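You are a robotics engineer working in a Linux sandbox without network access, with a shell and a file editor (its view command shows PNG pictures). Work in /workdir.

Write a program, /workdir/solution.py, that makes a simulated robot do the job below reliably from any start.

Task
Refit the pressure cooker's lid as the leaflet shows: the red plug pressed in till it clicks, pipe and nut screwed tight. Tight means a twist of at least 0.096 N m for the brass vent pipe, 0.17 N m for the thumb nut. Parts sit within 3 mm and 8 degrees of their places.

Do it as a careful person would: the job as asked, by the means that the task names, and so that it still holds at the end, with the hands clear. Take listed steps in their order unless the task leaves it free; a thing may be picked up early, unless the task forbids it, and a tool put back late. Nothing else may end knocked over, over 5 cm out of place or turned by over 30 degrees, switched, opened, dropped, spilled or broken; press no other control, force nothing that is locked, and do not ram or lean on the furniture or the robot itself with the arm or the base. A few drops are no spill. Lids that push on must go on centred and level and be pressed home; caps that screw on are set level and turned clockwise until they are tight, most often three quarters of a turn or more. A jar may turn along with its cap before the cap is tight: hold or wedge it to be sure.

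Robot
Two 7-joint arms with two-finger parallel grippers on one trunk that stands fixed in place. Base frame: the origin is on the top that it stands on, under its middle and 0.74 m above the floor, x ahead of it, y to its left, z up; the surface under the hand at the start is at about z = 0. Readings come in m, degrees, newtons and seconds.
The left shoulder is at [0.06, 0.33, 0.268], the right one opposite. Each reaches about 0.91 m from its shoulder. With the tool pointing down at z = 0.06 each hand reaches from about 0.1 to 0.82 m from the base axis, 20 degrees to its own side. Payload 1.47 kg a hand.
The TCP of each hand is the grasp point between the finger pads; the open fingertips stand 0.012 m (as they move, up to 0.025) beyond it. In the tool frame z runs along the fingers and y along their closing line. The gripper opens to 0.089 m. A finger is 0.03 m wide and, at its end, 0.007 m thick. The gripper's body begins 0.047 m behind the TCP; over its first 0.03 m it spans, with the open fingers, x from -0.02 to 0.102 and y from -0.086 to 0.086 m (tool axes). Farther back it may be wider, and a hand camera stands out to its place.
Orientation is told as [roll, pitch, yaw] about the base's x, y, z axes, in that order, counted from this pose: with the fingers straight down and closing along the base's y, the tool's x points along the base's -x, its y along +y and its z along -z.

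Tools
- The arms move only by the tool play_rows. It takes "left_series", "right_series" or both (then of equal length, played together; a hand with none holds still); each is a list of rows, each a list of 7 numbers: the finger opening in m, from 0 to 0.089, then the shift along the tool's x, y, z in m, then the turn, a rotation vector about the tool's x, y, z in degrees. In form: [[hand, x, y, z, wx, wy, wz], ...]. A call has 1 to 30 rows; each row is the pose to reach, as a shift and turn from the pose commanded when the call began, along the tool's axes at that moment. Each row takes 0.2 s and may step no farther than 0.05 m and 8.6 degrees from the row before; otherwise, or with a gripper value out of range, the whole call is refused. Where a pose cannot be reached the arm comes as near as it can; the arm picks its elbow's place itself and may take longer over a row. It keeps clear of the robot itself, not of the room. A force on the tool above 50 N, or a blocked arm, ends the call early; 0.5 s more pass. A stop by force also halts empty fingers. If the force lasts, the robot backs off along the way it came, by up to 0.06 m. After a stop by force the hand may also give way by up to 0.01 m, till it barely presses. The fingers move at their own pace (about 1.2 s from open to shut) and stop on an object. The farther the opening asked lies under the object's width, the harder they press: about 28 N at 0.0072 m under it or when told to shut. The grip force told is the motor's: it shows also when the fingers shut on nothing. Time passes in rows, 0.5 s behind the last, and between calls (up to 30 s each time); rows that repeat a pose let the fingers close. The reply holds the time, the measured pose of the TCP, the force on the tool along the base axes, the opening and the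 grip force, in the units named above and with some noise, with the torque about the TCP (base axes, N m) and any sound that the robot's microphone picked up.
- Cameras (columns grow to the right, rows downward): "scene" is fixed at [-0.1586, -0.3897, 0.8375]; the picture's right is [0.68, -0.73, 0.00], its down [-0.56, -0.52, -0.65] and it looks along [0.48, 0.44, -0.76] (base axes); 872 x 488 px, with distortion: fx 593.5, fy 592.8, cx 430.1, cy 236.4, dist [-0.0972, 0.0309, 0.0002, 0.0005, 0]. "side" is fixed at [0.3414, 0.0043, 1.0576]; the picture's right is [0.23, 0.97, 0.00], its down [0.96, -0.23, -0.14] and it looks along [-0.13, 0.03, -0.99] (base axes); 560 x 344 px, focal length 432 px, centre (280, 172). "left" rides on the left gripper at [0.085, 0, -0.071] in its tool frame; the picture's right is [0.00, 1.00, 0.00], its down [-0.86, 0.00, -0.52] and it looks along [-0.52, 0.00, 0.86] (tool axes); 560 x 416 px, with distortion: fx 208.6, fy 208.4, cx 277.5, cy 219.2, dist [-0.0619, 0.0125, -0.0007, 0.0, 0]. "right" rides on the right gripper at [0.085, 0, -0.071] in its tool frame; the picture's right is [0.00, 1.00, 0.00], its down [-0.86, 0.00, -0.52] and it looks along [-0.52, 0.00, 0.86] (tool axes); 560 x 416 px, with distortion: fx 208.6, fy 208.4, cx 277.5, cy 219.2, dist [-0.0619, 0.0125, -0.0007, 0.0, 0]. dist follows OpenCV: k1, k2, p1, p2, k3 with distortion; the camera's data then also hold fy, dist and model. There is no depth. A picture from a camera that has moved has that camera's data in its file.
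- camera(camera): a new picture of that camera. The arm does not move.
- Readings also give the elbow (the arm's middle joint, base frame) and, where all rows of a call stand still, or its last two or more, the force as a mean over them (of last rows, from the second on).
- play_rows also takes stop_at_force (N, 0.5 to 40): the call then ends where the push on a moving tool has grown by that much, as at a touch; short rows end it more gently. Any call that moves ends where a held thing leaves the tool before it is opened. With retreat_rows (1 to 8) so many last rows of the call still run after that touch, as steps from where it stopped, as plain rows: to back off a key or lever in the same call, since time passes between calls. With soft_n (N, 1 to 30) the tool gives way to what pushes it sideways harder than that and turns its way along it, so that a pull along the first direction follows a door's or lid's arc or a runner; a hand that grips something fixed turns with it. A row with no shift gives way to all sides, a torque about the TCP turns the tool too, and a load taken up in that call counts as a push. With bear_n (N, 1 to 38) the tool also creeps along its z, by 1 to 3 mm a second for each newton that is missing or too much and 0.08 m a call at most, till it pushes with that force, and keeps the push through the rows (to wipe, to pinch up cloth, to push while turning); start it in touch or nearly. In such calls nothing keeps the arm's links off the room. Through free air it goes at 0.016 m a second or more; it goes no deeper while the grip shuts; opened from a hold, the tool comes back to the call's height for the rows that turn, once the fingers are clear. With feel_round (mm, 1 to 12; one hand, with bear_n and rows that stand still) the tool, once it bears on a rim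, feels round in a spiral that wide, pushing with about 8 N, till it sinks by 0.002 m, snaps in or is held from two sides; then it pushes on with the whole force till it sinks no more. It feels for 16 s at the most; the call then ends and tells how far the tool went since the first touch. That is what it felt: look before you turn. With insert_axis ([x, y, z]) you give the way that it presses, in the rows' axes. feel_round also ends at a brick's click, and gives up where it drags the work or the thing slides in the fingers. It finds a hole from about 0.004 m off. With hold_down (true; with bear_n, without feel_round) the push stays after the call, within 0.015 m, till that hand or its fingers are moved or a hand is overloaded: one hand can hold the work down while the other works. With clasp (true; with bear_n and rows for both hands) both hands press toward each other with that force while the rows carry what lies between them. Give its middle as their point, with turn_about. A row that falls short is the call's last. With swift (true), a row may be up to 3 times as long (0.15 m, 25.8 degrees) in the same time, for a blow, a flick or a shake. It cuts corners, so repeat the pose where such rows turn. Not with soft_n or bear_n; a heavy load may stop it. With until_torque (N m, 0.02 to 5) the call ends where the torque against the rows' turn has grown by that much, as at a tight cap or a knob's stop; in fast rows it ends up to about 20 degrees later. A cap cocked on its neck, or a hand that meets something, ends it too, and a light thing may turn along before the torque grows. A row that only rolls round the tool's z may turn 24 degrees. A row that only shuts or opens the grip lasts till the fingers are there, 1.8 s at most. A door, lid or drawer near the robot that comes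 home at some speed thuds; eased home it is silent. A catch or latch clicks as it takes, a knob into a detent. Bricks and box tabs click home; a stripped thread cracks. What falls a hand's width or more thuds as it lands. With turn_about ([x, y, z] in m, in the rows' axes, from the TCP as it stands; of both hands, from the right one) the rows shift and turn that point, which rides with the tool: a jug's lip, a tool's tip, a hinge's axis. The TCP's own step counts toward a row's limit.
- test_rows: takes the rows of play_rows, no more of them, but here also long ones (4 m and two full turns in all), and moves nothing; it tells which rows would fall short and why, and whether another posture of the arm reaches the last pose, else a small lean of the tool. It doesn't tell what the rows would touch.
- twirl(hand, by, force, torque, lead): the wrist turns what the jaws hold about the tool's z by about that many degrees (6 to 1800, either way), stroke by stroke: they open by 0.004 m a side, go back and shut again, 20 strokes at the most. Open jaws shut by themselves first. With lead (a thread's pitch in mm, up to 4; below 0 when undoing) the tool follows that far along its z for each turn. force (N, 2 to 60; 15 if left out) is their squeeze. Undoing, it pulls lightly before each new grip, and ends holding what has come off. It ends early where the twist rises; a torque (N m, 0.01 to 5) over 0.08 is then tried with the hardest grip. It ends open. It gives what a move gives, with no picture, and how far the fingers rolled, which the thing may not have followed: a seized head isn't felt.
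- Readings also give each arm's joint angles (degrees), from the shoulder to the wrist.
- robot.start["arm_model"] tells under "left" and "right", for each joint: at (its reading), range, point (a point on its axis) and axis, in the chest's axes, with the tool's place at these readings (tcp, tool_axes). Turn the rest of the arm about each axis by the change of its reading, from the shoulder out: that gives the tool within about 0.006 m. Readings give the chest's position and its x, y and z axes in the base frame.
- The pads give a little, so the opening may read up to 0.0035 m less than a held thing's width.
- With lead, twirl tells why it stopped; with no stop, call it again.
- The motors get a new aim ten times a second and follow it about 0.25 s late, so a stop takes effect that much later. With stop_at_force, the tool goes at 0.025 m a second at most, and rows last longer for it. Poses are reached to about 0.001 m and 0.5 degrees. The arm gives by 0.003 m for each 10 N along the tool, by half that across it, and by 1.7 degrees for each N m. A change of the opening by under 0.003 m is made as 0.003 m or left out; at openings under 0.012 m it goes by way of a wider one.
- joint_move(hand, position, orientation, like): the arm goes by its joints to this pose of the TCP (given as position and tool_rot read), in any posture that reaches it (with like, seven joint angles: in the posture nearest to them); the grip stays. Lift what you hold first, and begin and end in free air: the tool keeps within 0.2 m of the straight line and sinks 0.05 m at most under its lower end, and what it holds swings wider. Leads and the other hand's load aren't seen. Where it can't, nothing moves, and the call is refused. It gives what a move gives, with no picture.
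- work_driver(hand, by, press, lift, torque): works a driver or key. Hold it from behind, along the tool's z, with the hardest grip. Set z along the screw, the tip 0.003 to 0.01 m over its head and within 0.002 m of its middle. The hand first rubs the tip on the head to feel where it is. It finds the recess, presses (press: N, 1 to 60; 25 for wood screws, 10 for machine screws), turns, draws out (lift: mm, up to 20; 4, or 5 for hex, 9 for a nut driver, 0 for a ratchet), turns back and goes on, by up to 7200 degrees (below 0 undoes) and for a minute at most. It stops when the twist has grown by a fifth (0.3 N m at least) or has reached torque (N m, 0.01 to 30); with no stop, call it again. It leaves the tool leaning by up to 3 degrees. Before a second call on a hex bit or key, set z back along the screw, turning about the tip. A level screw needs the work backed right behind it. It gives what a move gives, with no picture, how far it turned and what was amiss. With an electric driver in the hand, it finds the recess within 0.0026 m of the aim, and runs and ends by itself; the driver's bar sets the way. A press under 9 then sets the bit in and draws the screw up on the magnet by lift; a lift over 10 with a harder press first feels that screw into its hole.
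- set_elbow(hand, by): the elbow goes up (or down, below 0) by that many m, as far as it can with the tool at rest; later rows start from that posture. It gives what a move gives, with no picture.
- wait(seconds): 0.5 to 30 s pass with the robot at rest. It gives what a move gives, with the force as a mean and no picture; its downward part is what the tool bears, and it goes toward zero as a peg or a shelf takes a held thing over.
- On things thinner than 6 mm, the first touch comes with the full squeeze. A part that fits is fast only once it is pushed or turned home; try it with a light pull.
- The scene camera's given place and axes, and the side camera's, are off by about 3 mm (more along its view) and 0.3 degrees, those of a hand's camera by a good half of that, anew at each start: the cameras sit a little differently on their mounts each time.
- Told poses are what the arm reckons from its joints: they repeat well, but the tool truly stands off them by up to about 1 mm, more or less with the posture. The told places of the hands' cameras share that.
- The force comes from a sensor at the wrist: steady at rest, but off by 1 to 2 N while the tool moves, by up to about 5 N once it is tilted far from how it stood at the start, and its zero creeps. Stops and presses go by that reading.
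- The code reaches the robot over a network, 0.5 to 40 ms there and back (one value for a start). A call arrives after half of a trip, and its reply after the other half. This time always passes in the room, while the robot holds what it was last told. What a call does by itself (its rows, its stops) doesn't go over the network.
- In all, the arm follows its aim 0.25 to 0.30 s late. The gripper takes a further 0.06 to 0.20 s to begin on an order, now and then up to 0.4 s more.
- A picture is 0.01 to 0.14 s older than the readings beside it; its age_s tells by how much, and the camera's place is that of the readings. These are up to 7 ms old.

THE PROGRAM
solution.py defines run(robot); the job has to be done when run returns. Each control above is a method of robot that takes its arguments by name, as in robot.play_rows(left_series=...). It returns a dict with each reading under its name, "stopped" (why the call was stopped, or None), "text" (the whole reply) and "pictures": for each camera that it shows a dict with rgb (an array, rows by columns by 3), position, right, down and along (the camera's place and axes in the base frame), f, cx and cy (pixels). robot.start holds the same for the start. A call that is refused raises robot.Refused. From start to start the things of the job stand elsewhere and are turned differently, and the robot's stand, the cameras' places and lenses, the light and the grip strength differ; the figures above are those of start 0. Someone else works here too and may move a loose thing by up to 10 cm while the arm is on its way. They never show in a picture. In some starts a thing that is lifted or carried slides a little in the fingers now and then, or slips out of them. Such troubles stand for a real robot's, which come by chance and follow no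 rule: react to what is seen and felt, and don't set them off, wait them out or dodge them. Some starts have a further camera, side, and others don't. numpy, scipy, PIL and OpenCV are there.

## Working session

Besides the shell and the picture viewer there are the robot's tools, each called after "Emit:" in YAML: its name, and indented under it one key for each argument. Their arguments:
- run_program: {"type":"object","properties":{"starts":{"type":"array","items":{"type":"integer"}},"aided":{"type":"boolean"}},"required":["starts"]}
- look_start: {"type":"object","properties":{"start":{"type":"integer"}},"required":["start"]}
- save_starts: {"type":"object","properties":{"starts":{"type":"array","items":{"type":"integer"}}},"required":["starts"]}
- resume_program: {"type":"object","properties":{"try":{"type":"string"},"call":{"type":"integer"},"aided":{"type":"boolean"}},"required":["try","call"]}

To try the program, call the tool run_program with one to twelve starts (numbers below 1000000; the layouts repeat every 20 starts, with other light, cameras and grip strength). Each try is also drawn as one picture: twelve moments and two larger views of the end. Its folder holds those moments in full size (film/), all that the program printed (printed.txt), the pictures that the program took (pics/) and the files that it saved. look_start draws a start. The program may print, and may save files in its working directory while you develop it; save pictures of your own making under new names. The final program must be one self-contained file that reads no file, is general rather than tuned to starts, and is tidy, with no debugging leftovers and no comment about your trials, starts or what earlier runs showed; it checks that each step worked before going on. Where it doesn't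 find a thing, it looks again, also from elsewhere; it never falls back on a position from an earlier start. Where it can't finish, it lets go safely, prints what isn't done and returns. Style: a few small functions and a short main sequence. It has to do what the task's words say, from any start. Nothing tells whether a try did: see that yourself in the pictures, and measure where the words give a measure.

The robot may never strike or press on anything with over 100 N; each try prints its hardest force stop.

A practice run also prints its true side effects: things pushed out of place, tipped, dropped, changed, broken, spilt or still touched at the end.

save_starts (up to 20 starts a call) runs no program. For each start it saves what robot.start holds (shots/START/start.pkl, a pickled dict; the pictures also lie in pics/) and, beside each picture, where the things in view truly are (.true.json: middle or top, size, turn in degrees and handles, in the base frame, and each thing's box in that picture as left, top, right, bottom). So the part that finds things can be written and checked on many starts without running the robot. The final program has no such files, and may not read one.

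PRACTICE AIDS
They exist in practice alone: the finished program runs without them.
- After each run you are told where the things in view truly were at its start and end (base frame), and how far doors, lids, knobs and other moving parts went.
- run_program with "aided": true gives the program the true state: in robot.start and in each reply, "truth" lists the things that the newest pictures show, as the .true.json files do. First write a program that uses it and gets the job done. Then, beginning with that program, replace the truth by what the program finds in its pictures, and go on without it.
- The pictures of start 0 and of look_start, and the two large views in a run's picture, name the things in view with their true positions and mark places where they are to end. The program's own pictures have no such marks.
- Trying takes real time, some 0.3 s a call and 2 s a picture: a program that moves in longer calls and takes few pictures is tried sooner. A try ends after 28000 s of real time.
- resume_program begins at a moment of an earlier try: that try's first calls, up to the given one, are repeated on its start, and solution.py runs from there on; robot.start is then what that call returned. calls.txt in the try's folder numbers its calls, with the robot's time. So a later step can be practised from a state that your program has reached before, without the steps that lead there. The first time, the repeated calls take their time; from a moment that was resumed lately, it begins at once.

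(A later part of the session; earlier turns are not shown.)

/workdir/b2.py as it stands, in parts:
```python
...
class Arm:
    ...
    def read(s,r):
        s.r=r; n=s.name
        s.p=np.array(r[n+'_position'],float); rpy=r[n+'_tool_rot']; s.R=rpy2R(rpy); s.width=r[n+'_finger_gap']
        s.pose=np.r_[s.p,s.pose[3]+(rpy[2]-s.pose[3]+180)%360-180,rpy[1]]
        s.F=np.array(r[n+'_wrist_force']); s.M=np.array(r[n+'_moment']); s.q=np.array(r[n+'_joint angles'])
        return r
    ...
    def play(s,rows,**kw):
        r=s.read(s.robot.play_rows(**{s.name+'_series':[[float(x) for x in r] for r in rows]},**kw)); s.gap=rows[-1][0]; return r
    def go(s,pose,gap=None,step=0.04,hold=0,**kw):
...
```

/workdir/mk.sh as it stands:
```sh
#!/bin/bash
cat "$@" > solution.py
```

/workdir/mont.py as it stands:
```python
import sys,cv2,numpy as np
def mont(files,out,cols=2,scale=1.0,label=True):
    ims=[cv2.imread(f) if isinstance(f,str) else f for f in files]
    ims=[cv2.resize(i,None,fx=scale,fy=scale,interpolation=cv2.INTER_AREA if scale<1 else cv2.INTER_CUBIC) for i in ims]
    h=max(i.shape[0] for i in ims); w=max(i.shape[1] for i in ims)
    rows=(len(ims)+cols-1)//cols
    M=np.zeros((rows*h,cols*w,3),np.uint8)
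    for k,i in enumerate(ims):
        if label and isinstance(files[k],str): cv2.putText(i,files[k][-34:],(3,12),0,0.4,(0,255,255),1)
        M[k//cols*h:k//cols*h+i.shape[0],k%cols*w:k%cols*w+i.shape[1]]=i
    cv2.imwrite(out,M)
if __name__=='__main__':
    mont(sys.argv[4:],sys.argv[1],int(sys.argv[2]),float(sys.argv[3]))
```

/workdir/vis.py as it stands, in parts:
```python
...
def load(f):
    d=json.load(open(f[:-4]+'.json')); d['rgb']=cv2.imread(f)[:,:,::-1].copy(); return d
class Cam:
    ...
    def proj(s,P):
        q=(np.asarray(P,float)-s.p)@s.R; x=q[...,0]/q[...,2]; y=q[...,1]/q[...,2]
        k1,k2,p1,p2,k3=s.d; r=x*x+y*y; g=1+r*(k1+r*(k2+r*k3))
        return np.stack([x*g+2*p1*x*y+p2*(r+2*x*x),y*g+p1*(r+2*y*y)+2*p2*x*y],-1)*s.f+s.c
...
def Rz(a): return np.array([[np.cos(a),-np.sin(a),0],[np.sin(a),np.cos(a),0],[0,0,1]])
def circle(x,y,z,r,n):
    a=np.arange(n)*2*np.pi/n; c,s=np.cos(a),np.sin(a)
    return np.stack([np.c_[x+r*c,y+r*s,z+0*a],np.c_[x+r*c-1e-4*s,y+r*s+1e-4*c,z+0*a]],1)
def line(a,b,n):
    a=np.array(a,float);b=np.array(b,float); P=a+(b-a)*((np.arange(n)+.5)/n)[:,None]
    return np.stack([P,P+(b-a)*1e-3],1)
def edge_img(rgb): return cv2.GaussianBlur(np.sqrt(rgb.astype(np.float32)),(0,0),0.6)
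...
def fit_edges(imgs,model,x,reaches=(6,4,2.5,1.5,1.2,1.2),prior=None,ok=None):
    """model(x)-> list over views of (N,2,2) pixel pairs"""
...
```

Emit:
run_program:
  starts: [0]
  aided: true

```text
start 0: the program ran to its end; ended at 52 s after 51 calls; force stops 0; side effects: none; picture: runs/008_start0/film.png
truly, at the start (base frame, m): small cooker lid middle [0.222, -0.067, 0.03], turned 116.0 degrees; yellow pressure pin middle [0.385, 0.144, 0.011], turned 44.0 degrees; valve weight middle [0.385, 0.229, 0.016], turned -109.0 degrees; black lid handle middle [0.407, -0.168, 0.008], turned 101.0 degrees; red safety plug middle [0.236, 0.083, 0.01], turned 117.0 degrees; brass vent pipe middle [0.272, 0.383, 0.01], turned -157.0 degrees; thumb nut middle [0.287, -0.224, 0.007], turned 157.0 degrees; leaflet middle [0.558, 0.029, 0.133], turned -90.0 degrees; valve board middle [0.23, 0.27, 0.009], turned -90.0 degrees
truly, at the end (base frame, m): small cooker lid middle [0.222, -0.067, 0.03], turned 116.0 degrees; yellow pressure pin middle [0.211, -0.112, 0.038], turned 35.0 degrees; valve weight middle [0.385, 0.229, 0.016], turned -109.0 degrees; black lid handle middle [0.407, -0.168, 0.008], turned 101.0 degrees; red safety plug middle [0.264, -0.086, 0.039], turned 121.0 degrees; brass vent pipe middle [0.272, 0.383, 0.01], turned -157.0 degrees; thumb nut middle [0.287, -0.224, 0.007], turned 157.0 degrees; leaflet middle [0.558, 0.029, 0.133], turned -90.0 degrees; valve board middle [0.23, 0.27, 0.009], turned -90.0 degrees
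] M [0.15 0.05 0.  ] gap 0.0175 11.1 {}
push -0.017 t 27.8 [264.7 -88.4  61.3] [0.0, 0.0, 89.9] F [-2.4  5.6 16.3] M [0.19 0.07 0.01] gap 0.0175 11.2 {}
   truth {'name': 'red safety plug', 'centre': [0.265, -0.087, 0.039], 'yaw': 121.0, 'tilt': 0, 'foot_top_z': [0.029, 0.048]}
open t 29.2 [264.4 -88.   61.2] [0.1, -0.1, 89.9] F [0.  0.  0.2] M [ 0.   -0.01  0.  ] gap 0.0281 0.2 {}
   truth {'name': 'red safety plug', 'centre': [0.264, -0.086, 0.039], 'yaw': 121.0, 'tilt': 0, 'foot_top_z': [0.029, 0.048]}
above t 32.7 [383.9 142.  121.4] [0.0, -0.1, 44.8] F [-0.2 -0.1 -0.3] M [ 0.02 -0.04  0.  ] gap 0.0402 0.1 {}
at t 34.2 [383.6 143.1  36.2] [0.2, 0.0, 45.3] F [-0.1  0.2 -0.2] M [-0.04 -0.02  0.  ] gap 0.0402 0.0 {}
at t 35.9 [383.5 143.2  37.1] [0.2, 0.0, 44.9] F [-0.2  0.1  0.1] M [-0.01 -0.04  0.01] gap 0.0402 0.1 {}
at t 36.9 [383.9 144.2  36. ] [-0.3, 0.0, 44.9] F [-0.1  0.1 -0.3] M [ 0.   -0.02  0.  ] gap 0.0402 0.1 {}
grip t 38.7 [383.9 144.2  35.9] [-0.3, 0.0, 44.9] F [-0.3  0.1 -0.2] M [-0.01 -0.04 -0.01] gap 0.0133 15.1 {}
   truth {'name': 'yellow pressure pin', 'centre': [0.384, 0.144, 0.011], 'yaw': 44.0, 'tilt': 2, 'foot_top_z': [0.0, 0.021]}
up t 39.9 [384.1 143.6 120.9] [-0.1, -0.1, 44.8] F [-0.2 -0.2  0. ] M [ 0.02 -0.02 -0.02] gap 0.0129 15.7 {}
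   truth {'name': 'yellow pressure pin', 'centre': [0.384, 0.144, 0.096], 'yaw': 34.0, 'tilt': 1, 'foot_top_z': [0.085, 0.107]}
hover t 45.1 [ 209.8 -114.    75.4] [0.1, -0.4, 45.3] F [-0.1  0.   0. ] M [ 0.   -0.01 -0.01] gap 0.0129 15.4 {}
   truth {'name': 'yellow pressure pin', 'centre': [0.21, -0.114, 0.05], 'yaw': 34.0, 'tilt': 1, 'foot_top_z': [0.04, 0.061]}
push 0.001 t 46.3 [ 209.4 -114.2   73.1] [0.1, -0.4, 45.3] F [-0.3  0.1  0.1] M [-0.01 -0.04  0.01] gap 0.0129 15.3 {}
push -0.001 t 47.4 [ 209.4 -114.1   71.3] [0.1, -0.4, 45.3] F [ 0.   0.1 -0.2] M [-0.02 -0.01 -0.01] gap 0.0129 15.7 {}
push -0.003 t 48.6 [ 209.8 -114.2   70.5] [0.1, -0.4, 45.3] F [-0.1  1.1  2.7] M [ 0.05 -0.01  0.  ] gap 0.0129 15.4 {}
push -0.005 t 49.7 [ 209.9 -114.2   70.4] [0.2, -0.4, 45.3] F [-1.2  3.3  6.5] M [ 0.1  -0.01  0.  ] gap 0.0129 15.8 {}
   truth {'name': 'yellow pressure pin', 'centre': [0.21, -0.113, 0.045], 'yaw': 34.0, 'tilt': 1, 'foot_top_z': [0.035, 0.056]}
open t 51.3 [ 209.8 -113.9   70.1] [0.2, -0.4, 45.3] F [-0.3  0.   0.1] M [ 0.   -0.04 -0.01] gap 0.023 0.1 {}
   truth {'name': 'yellow pressure pin', 'centre': [0.211, -0.112, 0.038], 'yaw': 35.0, 'tilt': 0, 'foot_top_z': [0.027, 0.048]}
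```

```bash
cd /workdir; head -24 runs/008_start0/printed.txt; python3 - <<'E'
import cv2,glob,numpy as np
from mont import mont
f=[x for x in sorted(glob.glob(f'runs/008_start0/pics/*.png')) if '000_' not in x]
mont([cv2.imread(x)[170:380,180:380] for x in f],'v/a.png',6,1.6)
E
```

```text
above t 5.5 [234.4  81.8 119.9] [0.1, -0.2, 90.4] F [-0.3  0.2  0.1] M [-0.02 -0.04 -0.01] gap 0.0402 0.1 {}
at t 6.8 [234.8  81.6  34.6] [-0.2, 0.2, 89.8] F [ 0.1 -0.3 -0.1] M [0.04 0.01 0.  ] gap 0.0402 0.0 {}
at t 7.8 [234.9  81.4  34.8] [0.1, -0.1, 89.8] F [-0.1 -0.2  0.1] M [ 0.03 -0.01  0.  ] gap 0.0402 0.1 {}
at t 8.7 [234.9  81.5  34.7] [0.1, -0.2, 89.8] F [ 0.  -0.2  0. ] M [ 0.03 -0.01  0.  ] gap 0.0402 0.0 {}
grip t 10.4 [234.1  81.7  34.4] [-0.1, 0.1, 89.8] F [-0.1  0.   0. ] M [ 0.   -0.01 -0.01] gap 0.0175 10.5 {}
   truth {'name': 'red safety plug', 'centre': [0.234, 0.083, 0.01], 'yaw': 119.0, 'tilt': 1, 'foot_top_z': [0.0, 0.02]}
up t 11.6 [234.   81.9 119.9] [-0.1, 0.1, 89.9] F [-0.4 -0.1  0.2] M [ 0.02 -0.07 -0.01] gap 0.0175 10.3 {}
   truth {'name': 'red safety plug', 'centre': [0.234, 0.083, 0.096], 'yaw': 119.0, 'tilt': 1, 'foot_top_z': [0.086, 0.105]}
hover t 16.4 [264.1 -86.9  73.7] [0.0, -0.1, 89.9] F [-0.2  0.1 -0.4] M [-0.01 -0.04  0.  ] gap 0.0179 11.5 {}
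   truth {'name': 'red safety plug', 'centre': [0.264, -0.086, 0.049], 'yaw': 119.0, 'tilt': 1, 'foot_top_z': [0.04, 0.059]}
push 0.001 t 17.6 [264.  -86.8  71.5] [0.0, -0.1, 89.9] F [-0.1 -0.2  0. ] M [ 0.04 -0.02  0.  ] gap 0.0179 11.2 {}
push -0.001 t 18.7 [264.2 -87.2  69.3] [0.0, -0.1, 89.9] F [-0.2  0.   0.1] M [ 0.01 -0.04 -0.01] gap 0.0179 11.5 {}
push -0.003 t 19.8 [264.2 -87.3  68.3] [0.0, -0.1, 89.9] F [0.  0.4 0.4] M [-0.01 -0.03  0.  ] gap 0.0179 11.2 {}
push -0.005 t 21.0 [264.5 -87.5  66.4] [0.0, -0.1, 89.9] F [ 0.6 -0.2 -0.2] M [ 0.01 -0.06  0.  ] gap 0.0179 11.7 {}
push -0.007 t 22.1 [264.3 -87.3  63.7] [0.0, -0.1, 89.9] F [ 0.2 -0.3  0.1] M [ 0.03 -0.01  0.  ] gap 0.0179 11.0 {}
push -0.009 t 23.3 [264.4 -87.6  63.4] [0.0, -0.1, 89.9] F [-0.1  0.1  2.8] M [ 0.04 -0.01  0.  ] gap 0.0179 10.8 {}
push -0.011 t 24.4 [264.6 -87.8  63.3] [0.0, -0.1, 89.9] F [-1.   2.3  7.2] M [ 0.1  -0.02  0.01] gap 0.0179 11.3 {}
push -0.013 t 25.5 [264.6 -87.7  63.2] [-0.1, 0.0, 89.9] F [-1.1  3.1 10.5] M [0.12 0.01 0.  ] gap 0.0179 11.4 {}
push -0.015 t 26.7 [264.7 -88.   62.5] [0.0, 0.0, 89.9] F [-1.7  4.2 13.6] M [0.15 0.05 0.  ] gap 0.0175 11.1 {}
push -0.017 t 27.8 [264.7 -88.4  61.3] [0.0, 0.0, 89.9] F [-2.4  5.6 16.3] M [0.19 0.07 0.01] gap 0.0175 11.2 {}
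   truth {'name': 'red safety plug', 'centre': [0.265, -0.087, 0.039], 'yaw': 121.0, 'tilt': 0, 'foot_top_z': [0.029, 0.048]}
open t 29.2 [264.4 -88.   61.2] [0.1, -0.1, 89.9] F [0.  0.  0.2] M [ 0.   -0.01  0.  ] gap 0.0281 0.2 {}
   truth {'name': 'red safety plug', 'centre': [0.264, -0.086, 0.039], 'yaw': 121.0, 'tilt': 0, 'foot_top_z': [0.029, 0.048]}
above t 32.7 [383.9 142.  121.4] [0.0, -0.1, 44.8] F [-0.2 -0.1 -0.3] M [ 0.02 -0.04  0.  ] gap 0.0402 0.1 {}
```

View /workdir/v/a.png

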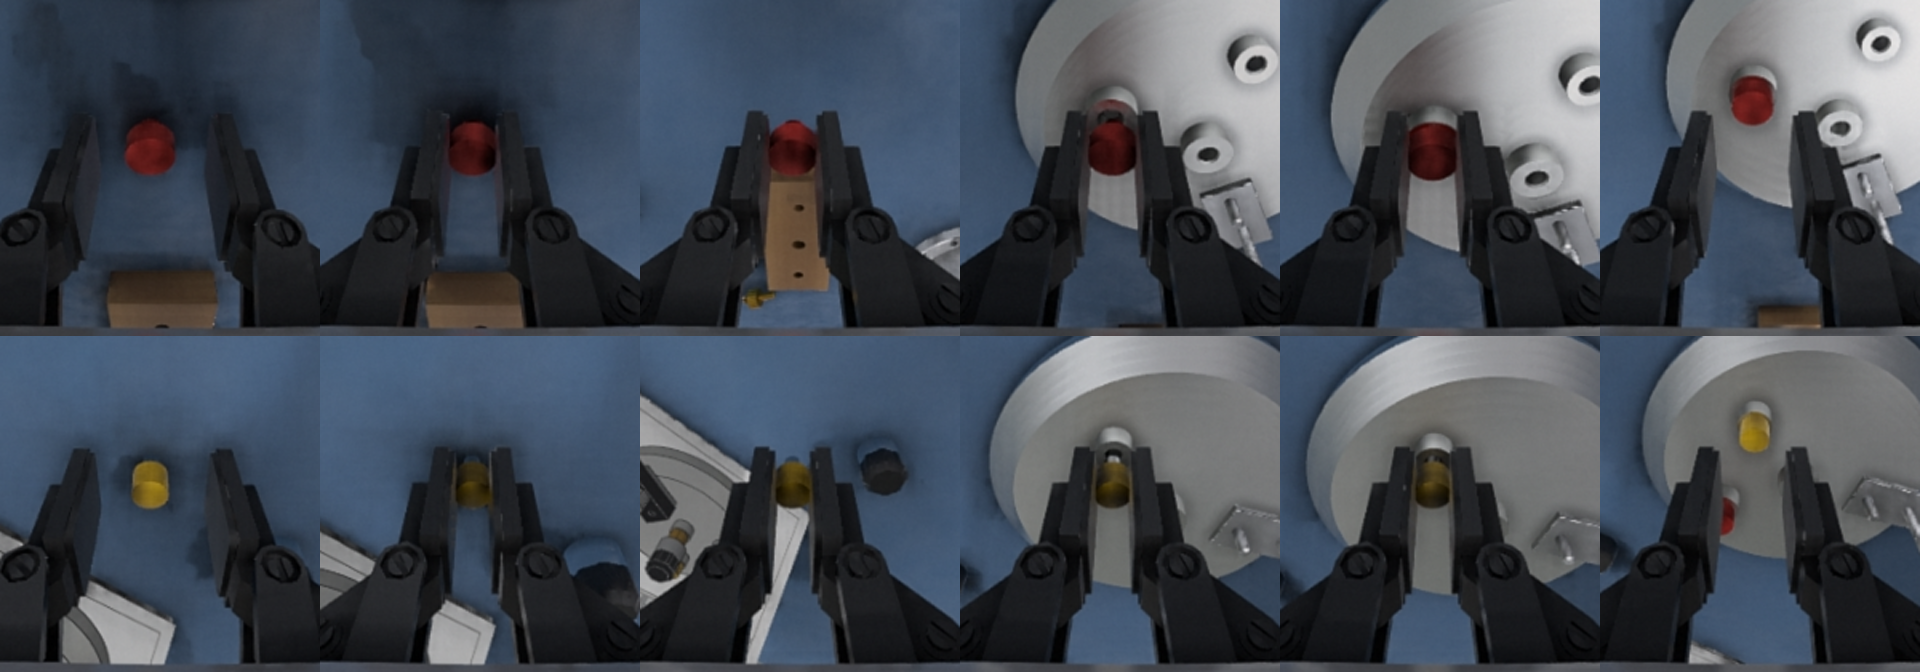

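```bash
cd /workdir; cat > e6.py <<'E'
def run(robot):
    L=Arm(robot,'left')
    L.go([.3,.1,.2,90,0]); L.go([.3,.1,.1,90,0])
    def p(r=None):
        if r: L.read(r)
        return '%.1f %.1f %.1f'%tuple((L.p-[.3,.1,.1])*1e3)
    print('rest',[p(robot.wait(seconds=.5)) for k in range(8)])
    print('still',[p(L.play([[L.gap,0,0,0,0,0,0]])) for k in range(6)])
    print('steps .2 in +y',[p(L.play([[L.gap,-.0002,0,0,0,0,0]])) for k in range(10)])
    print('steps .2 in -y',[p(L.play([[L.gap,.0002,0,0,0,0,0]])) for k in range(10)])
    for st in (.02,.004,.001):
      for k in range(3):
        n=int(.02/st)
        L.play([[L.gap,0,0,-st*(i+1),0,0,0] for i in range(n)]); a=p()
        L.play([[L.gap,0,0,st*(i+1),0,0,0] for i in range(n)]); print(st,a,'|',p(),'|',p(robot.wait(seconds=1)),'|',p(robot.wait(seconds=2)))
    for k in range(4):
        L.play([[L.gap,0,0,-.02,0,0,0]]);  L.play([[L.gap,0,0,.02,0,0,0]]*8); print('hold',p())
    for k in range(4):
        L.play([[L.gap,0,0,-.02,0,0,0]]);  L.play([[L.gap,0,0,.02,0,0,0]],stop_at_force=5); print('saf',p(),L.r['time'])
E
./mk.sh b2.py e6.py
```

```text
(no output)
```

Emit:
run_program:
  starts: [0]
  aided: true

```text
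start 0: the program ran to its end; ended at 129 s after 88 calls; force stops 0; side effects: none; picture: runs/009_start0/film.png
truly, at the start (base frame, m): small cooker lid middle [0.222, -0.067, 0.03], turned 116.0 degrees; yellow pressure pin middle [0.385, 0.144, 0.011], turned 44.0 degrees; valve weight middle [0.385, 0.229, 0.016], turned -109.0 degrees; black lid handle middle [0.407, -0.168, 0.008], turned 101.0 degrees; red safety plug middle [0.236, 0.083, 0.01], turned 117.0 degrees; brass vent pipe middle [0.272, 0.383, 0.01], turned -157.0 degrees; thumb nut middle [0.287, -0.224, 0.007], turned 157.0 degrees; leaflet middle [0.558, 0.029, 0.133], turned -90.0 degrees; valve board middle [0.23, 0.27, 0.009], turned -90.0 degrees
truly, at the end (base frame, m): small cooker lid middle [0.222, -0.067, 0.03], turned 116.0 degrees; yellow pressure pin middle [0.385, 0.144, 0.011], turned 44.0 degrees; valve weight middle [0.385, 0.229, 0.016], turned -109.0 degrees; black lid handle middle [0.407, -0.168, 0.008], turned 101.0 degrees; red safety plug middle [0.236, 0.083, 0.01], turned 117.0 degrees; brass vent pipe middle [0.272, 0.383, 0.01], turned -157.0 degrees; thumb nut middle [0.287, -0.224, 0.007], turned 157.0 degrees; valve board middle [0.23, 0.27, 0.009], turned -90.0 degrees; leaflet middle [0.558, 0.029, 0.133], turned -90.0 degrees
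rest ['-0.3 0.2 -0.6', '-0.3 0.2 -0.6', '-0.3 0.2 -0.6', '-0.3 0.2 -0.6', '-0.3 0.2 -0.6', '-0.3 0.2 -0.6', '-0.3 0.2 -0.6', '-0.3 0.2 -0.6']
still ['-0.3 0.2 -0.6', '-0.3 0.2 -0.6', '-0.3 0.2 -0.6', '-0.3 0.2 -0.6', '-0.3 0.2 -0.6', '-0.3 0.2 -0.6']
steps .2 in +y ['-0.3 0.2 -0.6', '-0.3 0.2 -0.6', '-0.3 0.2 -0.6', '-0.3 0.2 -0.6', '-0.9 0.8 -0.7', '-0.9 0.8 -0.6', '-0.1 1.6 -0.6', '-0.1 1.6 -0.6', '-0.1 1.6 -0.6', '-0.1 1.6 -0.6']
steps .2 in -y ['-0.1 1.6 -0.6', '-0.1 1.6 -0.6', '-0.1 1.6 -0.6', '-0.1 1.6 -0.6', '-0.1 1.6 -0.6', '-0.9 0.8 -0.6', '-0.4 0.4 -0.7', '-0.1 0.3 -0.9', '-0.1 0.3 -0.9', '-0.1 0.3 -0.9']
0.02 0.0 0.0 19.6 | 0.1 0.0 -0.5 | -0.1 0.1 -0.7 | -0.1 0.1 -0.7
0.02 -0.6 -0.3 19.9 | -0.1 0.5 -0.7 | -0.4 0.1 -0.4 | -0.4 0.1 -0.4
0.02 -0.9 0.3 19.3 | -0.2 0.0 -0.4 | -0.4 0.1 -0.5 | -0.4 0.1 -0.6
0.004 0.2 0.1 19.7 | -0.2 0.2 -0.6 | -0.1 0.1 -0.4 | -0.1 0.1 -0.4
0.004 0.0 -0.2 19.4 | -0.1 0.4 -0.7 | -0.1 0.3 -0.5 | -0.1 0.3 -0.5
0.004 -0.2 0.1 19.7 | -0.3 0.2 -0.6 | -0.3 0.1 -0.4 | -0.3 0.1 -0.4
0.001 -0.4 -0.1 19.4 | -0.7 0.0 -0.4 | -0.6 0.0 -0.2 | -0.6 0.0 -0.2
0.001 -0.5 -0.5 19.3 | -0.3 0.1 -0.6 | -0.3 0.0 -0.6 | -0.3 0.1 -0.6
0.001 -0.2 -0.4 19.3 | -0.4 0.3 -0.9 | -0.3 0.3 -0.8 | -0.3 0.3 -0.8
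hold -0.5 0.1 -0.2
hold -0.1 -0.1 -0.3
hold -0.4 0.1 -0.4
hold -0.9 0.2 -0.1
saf -0.7 0.2 -0.3 122.8
saf -0.7 0.0 -0.6 124.9
saf -0.4 0.0 -0.6 127.0
saf -0.5 -0.1 -0.6 129.0
```

```bash
cd /workdir
cat > t7.py <<'E'
from vis import *
import pickle
np.set_printoptions(precision=2,suppress=True,linewidth=170)
cal=pickle.load(open('cal.pkl','rb'))
files=['004_start0/pics/037_left','004_start0/pics/032_left','005_start0/pics/059_left']
pics=[load('runs/'+f+'.png') for f in files]; cams=[Cam(p,cal[0,'left'][3:]) for p in pics]
def fn(x):
    a,b,z=.08,.03,x[3]
    E=np.concatenate([line((-a,-b,z),(a,-b,z),30),line((-a,b,z),(a,b,z),30),line((-a,-b,z),(-a,b,z),12),line((a,-b,z),(a,b,z),12)]+[circle(x[4+2*k],0,z,x[5+2*k],20) for k in range(3)])
    return E@Rz(x[2]*100).T+[x[0],x[1],0]
x,T,r=fit_edges([edge_img(p['rgb']) for p in pics],lambda x:[c.proj(fn(x)) for c in cams],np.array([229,270,-15.708,18,-48,4.7,0,5.7,48,3.7])*1e-3,(5,3,2,1.5,1.2))
print(x*1e3,np.degrees(x[2]*100),[np.median(abs(a)) for a in r])
E
python3 t7.py
```

```text
[228.99 268.74 -15.65  17.75 -50.16   4.79  -0.09   6.05  50.23   3.73] -89.6928858162223 [np.float64(0.38627449336631514), np.float64(0.5398038048252545), np.float64(0.3236205945839927)]
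```

```bash
cd /workdir && ls && cat b2.py && cat vis.py
```

```text
b2.py
base.py
cal.pkl
e1.py
e2.py
e3.py
e4.py
e5.py
e6.py
kin.py
mk.sh
mont.py
pics
runs
shots
solution.py
start0
t1.py
t2.py
t3.py
t4.py
t5.py
t6.py
t7.py
tab.py
truth.py
v
vis.py
import numpy as np, cv2, pickle, time
from scipy.spatial.transform import Rotation as Rot
np.set_printoptions(suppress=True,precision=4,linewidth=160)
R0=np.diag([-1.,1.,-1.])
def rpy2R(r): return Rot.from_euler('xyz',r,degrees=True).as_matrix()@R0
def PR(pose): return rpy2R([0,pose[4],pose[3]])
def dirv(a): return np.array([np.cos(np.radians(a)),np.sin(np.radians(a)),0])
class Arm:
    def __init__(s,robot,name,yaw=0):
        s.robot=robot; s.name=name; s.pose=np.array([0,0,0,yaw,0.]); s.read(robot.start); s.gap=min(0.089,s.width)
    def read(s,r):
        s.r=r; n=s.name
        s.p=np.array(r[n+'_position'],float); rpy=r[n+'_tool_rot']; s.R=rpy2R(rpy); s.width=r[n+'_finger_gap']
        s.pose=np.r_[s.p,s.pose[3]+(rpy[2]-s.pose[3]+180)%360-180,rpy[1]]
        s.F=np.array(r[n+'_wrist_force']); s.M=np.array(r[n+'_moment']); s.q=np.array(r[n+'_joint angles'])
        return r
    def show(s,tag=''):
        r=s.r; n=s.name
        extra={k:v for k,v in r.items() if v and not (k.startswith(('left_','right_','chest')) or 'joints allow' in k or k in('text','truth','pictures','time'))}
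        print(tag,'t',r['time'],(s.p*1e3).round(1),r[n+'_tool_rot'],'F',s.F,'M',s.M,'gap',s.width,r[n+'_gripper_force'],extra)
    def play(s,rows,**kw):
        r=s.read(s.robot.play_rows(**{s.name+'_series':[[float(x) for x in r] for r in rows]},**kw)); s.gap=rows[-1][0]; return r
    def go(s,pose,gap=None,step=0.04,hold=0,**kw):
        pose=np.array(pose,float); gap=s.gap if gap is None else gap
        while True:
            d=pose-s.pose; n=int(max(1,np.ceil(np.linalg.norm(d[:3])/step),np.ceil(np.hypot(d[3],d[4])/8)))
            P=[s.pose+d*k/n for k in range(1,min(n,20)+1)]
            rows=[[gap,*(s.R.T@(p[:3]-s.p)),*Rot.from_matrix(s.R.T@PR(p)).as_rotvec(degrees=True)] for p in P]
            s.pose[3]=P[-1][3]
            r=s.play(rows+[rows[-1]]*hold,**kw)
            if n<=20 or r['stopped']: return r
    def fine(s,pose,n=3,**kw):
        for k in range(n):
            s.go(pose,hold=1,**kw)
            if np.linalg.norm(s.p-pose[:3])<.0002: break
    def grip(s,gap): return s.play([[gap,0,0,0,0,0,0]])
    def up(s,z): return s.go(np.r_[s.pose[:2],z,s.pose[3:]])
    def cam(s): return s.robot.camera(camera=s.name)
def tr(r,*names):
    for t in r.get('truth',[]):
        if any(n in t['name'] for n in names): print('   truth',{k:v for k,v in t.items() if k not in('size','box')})
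import numpy as np, cv2, json, glob
from scipy.spatial.transform import Rotation as Rot
from scipy.ndimage import map_coordinates
def load(f):
    d=json.load(open(f[:-4]+'.json')); d['rgb']=cv2.imread(f)[:,:,::-1].copy(); return d
class Cam:
    def __init__(s,pic,corr=np.zeros(6)):
        s.pic=pic; s.rgb=pic['rgb']
        A=np.array([pic['right'],pic['down'],pic['along']],float).T
        u,_,vt=np.linalg.svd(A); A=u@vt
        s.p=np.array(pic['position'],float)+A@corr[:3]; s.R=A@Rot.from_rotvec(corr[3:]).as_matrix()
        s.f=np.array([pic['f'],pic.get('fy',pic['f'])]); s.c=np.array([pic['cx'],pic['cy']]); s.d=np.array(pic.get('dist',np.zeros(5)),float)
    def proj(s,P):
        q=(np.asarray(P,float)-s.p)@s.R; x=q[...,0]/q[...,2]; y=q[...,1]/q[...,2]
        k1,k2,p1,p2,k3=s.d; r=x*x+y*y; g=1+r*(k1+r*(k2+r*k3))
        return np.stack([x*g+2*p1*x*y+p2*(r+2*x*x),y*g+p1*(r+2*y*y)+2*p2*x*y],-1)*s.f+s.c
    def ray(s,uv):
        K=np.array([[s.f[0],0,s.c[0]],[0,s.f[1],s.c[1]],[0,0,1]])
        n=cv2.undistortPointsIter(np.array(uv,float).reshape(-1,1,2),K,s.d,None,None,(3,50,1e-9)).reshape(-1,2)
        return (np.c_[n,np.ones(len(n))]@s.R.T).reshape(np.shape(uv)[:-1]+(3,))
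    def onz(s,uv,z):
        d=s.ray(uv); return s.p+d*((z-s.p[2])/d[...,2:])
def tri(obs):
    A=np.zeros((3,3)); b=np.zeros(3)
    for c,uv in obs:
        d=c.ray(uv); d/=np.linalg.norm(d); M=np.eye(3)-np.outer(d,d); A+=M; b+=M@c.p
    return np.linalg.solve(A,b)
from scipy.optimize import least_squares
def Rz(a): return np.array([[np.cos(a),-np.sin(a),0],[np.sin(a),np.cos(a),0],[0,0,1]])
def circle(x,y,z,r,n):
    a=np.arange(n)*2*np.pi/n; c,s=np.cos(a),np.sin(a)
    return np.stack([np.c_[x+r*c,y+r*s,z+0*a],np.c_[x+r*c-1e-4*s,y+r*s+1e-4*c,z+0*a]],1)
def line(a,b,n):
    a=np.array(a,float);b=np.array(b,float); P=a+(b-a)*((np.arange(n)+.5)/n)[:,None]
    return np.stack([P,P+(b-a)*1e-3],1)
def edge_img(rgb): return cv2.GaussianBlur(np.sqrt(rgb.astype(np.float32)),(0,0),0.6)
def find_edges(img,uv,nrm,reach):
    s=np.arange(-reach-1.5,reach+1.51,.25)
    pts=(uv[:,None]+s[None,:,None]*nrm[:,None]).astype(np.float32)
    v=cv2.remap(img,pts[...,0],pts[...,1],cv2.INTER_CUBIC,borderMode=cv2.BORDER_REPLICATE).reshape(len(uv),len(s),-1)
    g=np.linalg.norm(v[:,4:]-v[:,:-4],axis=2); s=s[2:-2]
    pk=(g[:,1:-1]>=g[:,:-2])&(g[:,1:-1]>g[:,2:])
    k=np.argmax(g[:,1:-1]*pk*np.exp(-.5*(s[1:-1]/reach)**2*2),1)+1; i=np.arange(len(uv))
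    a,b,c=g[i,k-1],g[i,k],g[i,k+1]
    off=s[k]+.25*np.clip(.5*(a-c)/(a-2*b+c-1e-9),-1,1)
    return off,b*pk[i,k-1]
def fit_edges(imgs,model,x,reaches=(6,4,2.5,1.5,1.2,1.2),prior=None,ok=None):
    """model(x)-> list over views of (N,2,2) pixel pairs"""
    x=np.array(x,float)
    for reach in reaches:
        T=[]
        for img,U in zip(imgs,model(x)):
            t=U[:,1]-U[:,0]; n=t[:,::-1]*[1,-1]/np.linalg.norm(t,axis=1)[:,None]
            off,g=find_edges(img,U[:,0],n,reach)
            u=U[:,0]; vis=(u[:,0]>4)&(u[:,0]<555)&(u[:,1]>4)&(u[:,1]<370)&~((u[:,1]>250)&(abs(u[:,0]-278)>70))
            T.append((n,np.sum(n*u,1)+off,np.clip(g/0.6,0,1)*vis))
        def res(x):
            r=[w*(np.sum(n*U[:,0],1)-d) for U,(n,d,w) in zip(model(x),T)]
            return np.concatenate(r+([prior(x)] if prior else []))
        x=least_squares(res,x,loss='cauchy',f_scale=reach/4,x_scale=1e-3,diff_step=None,max_nfev=8).x
    return x,T,[np.sum(n*U[:,0],1)-d for U,(n,d,w) in zip(model(x),T)]
```

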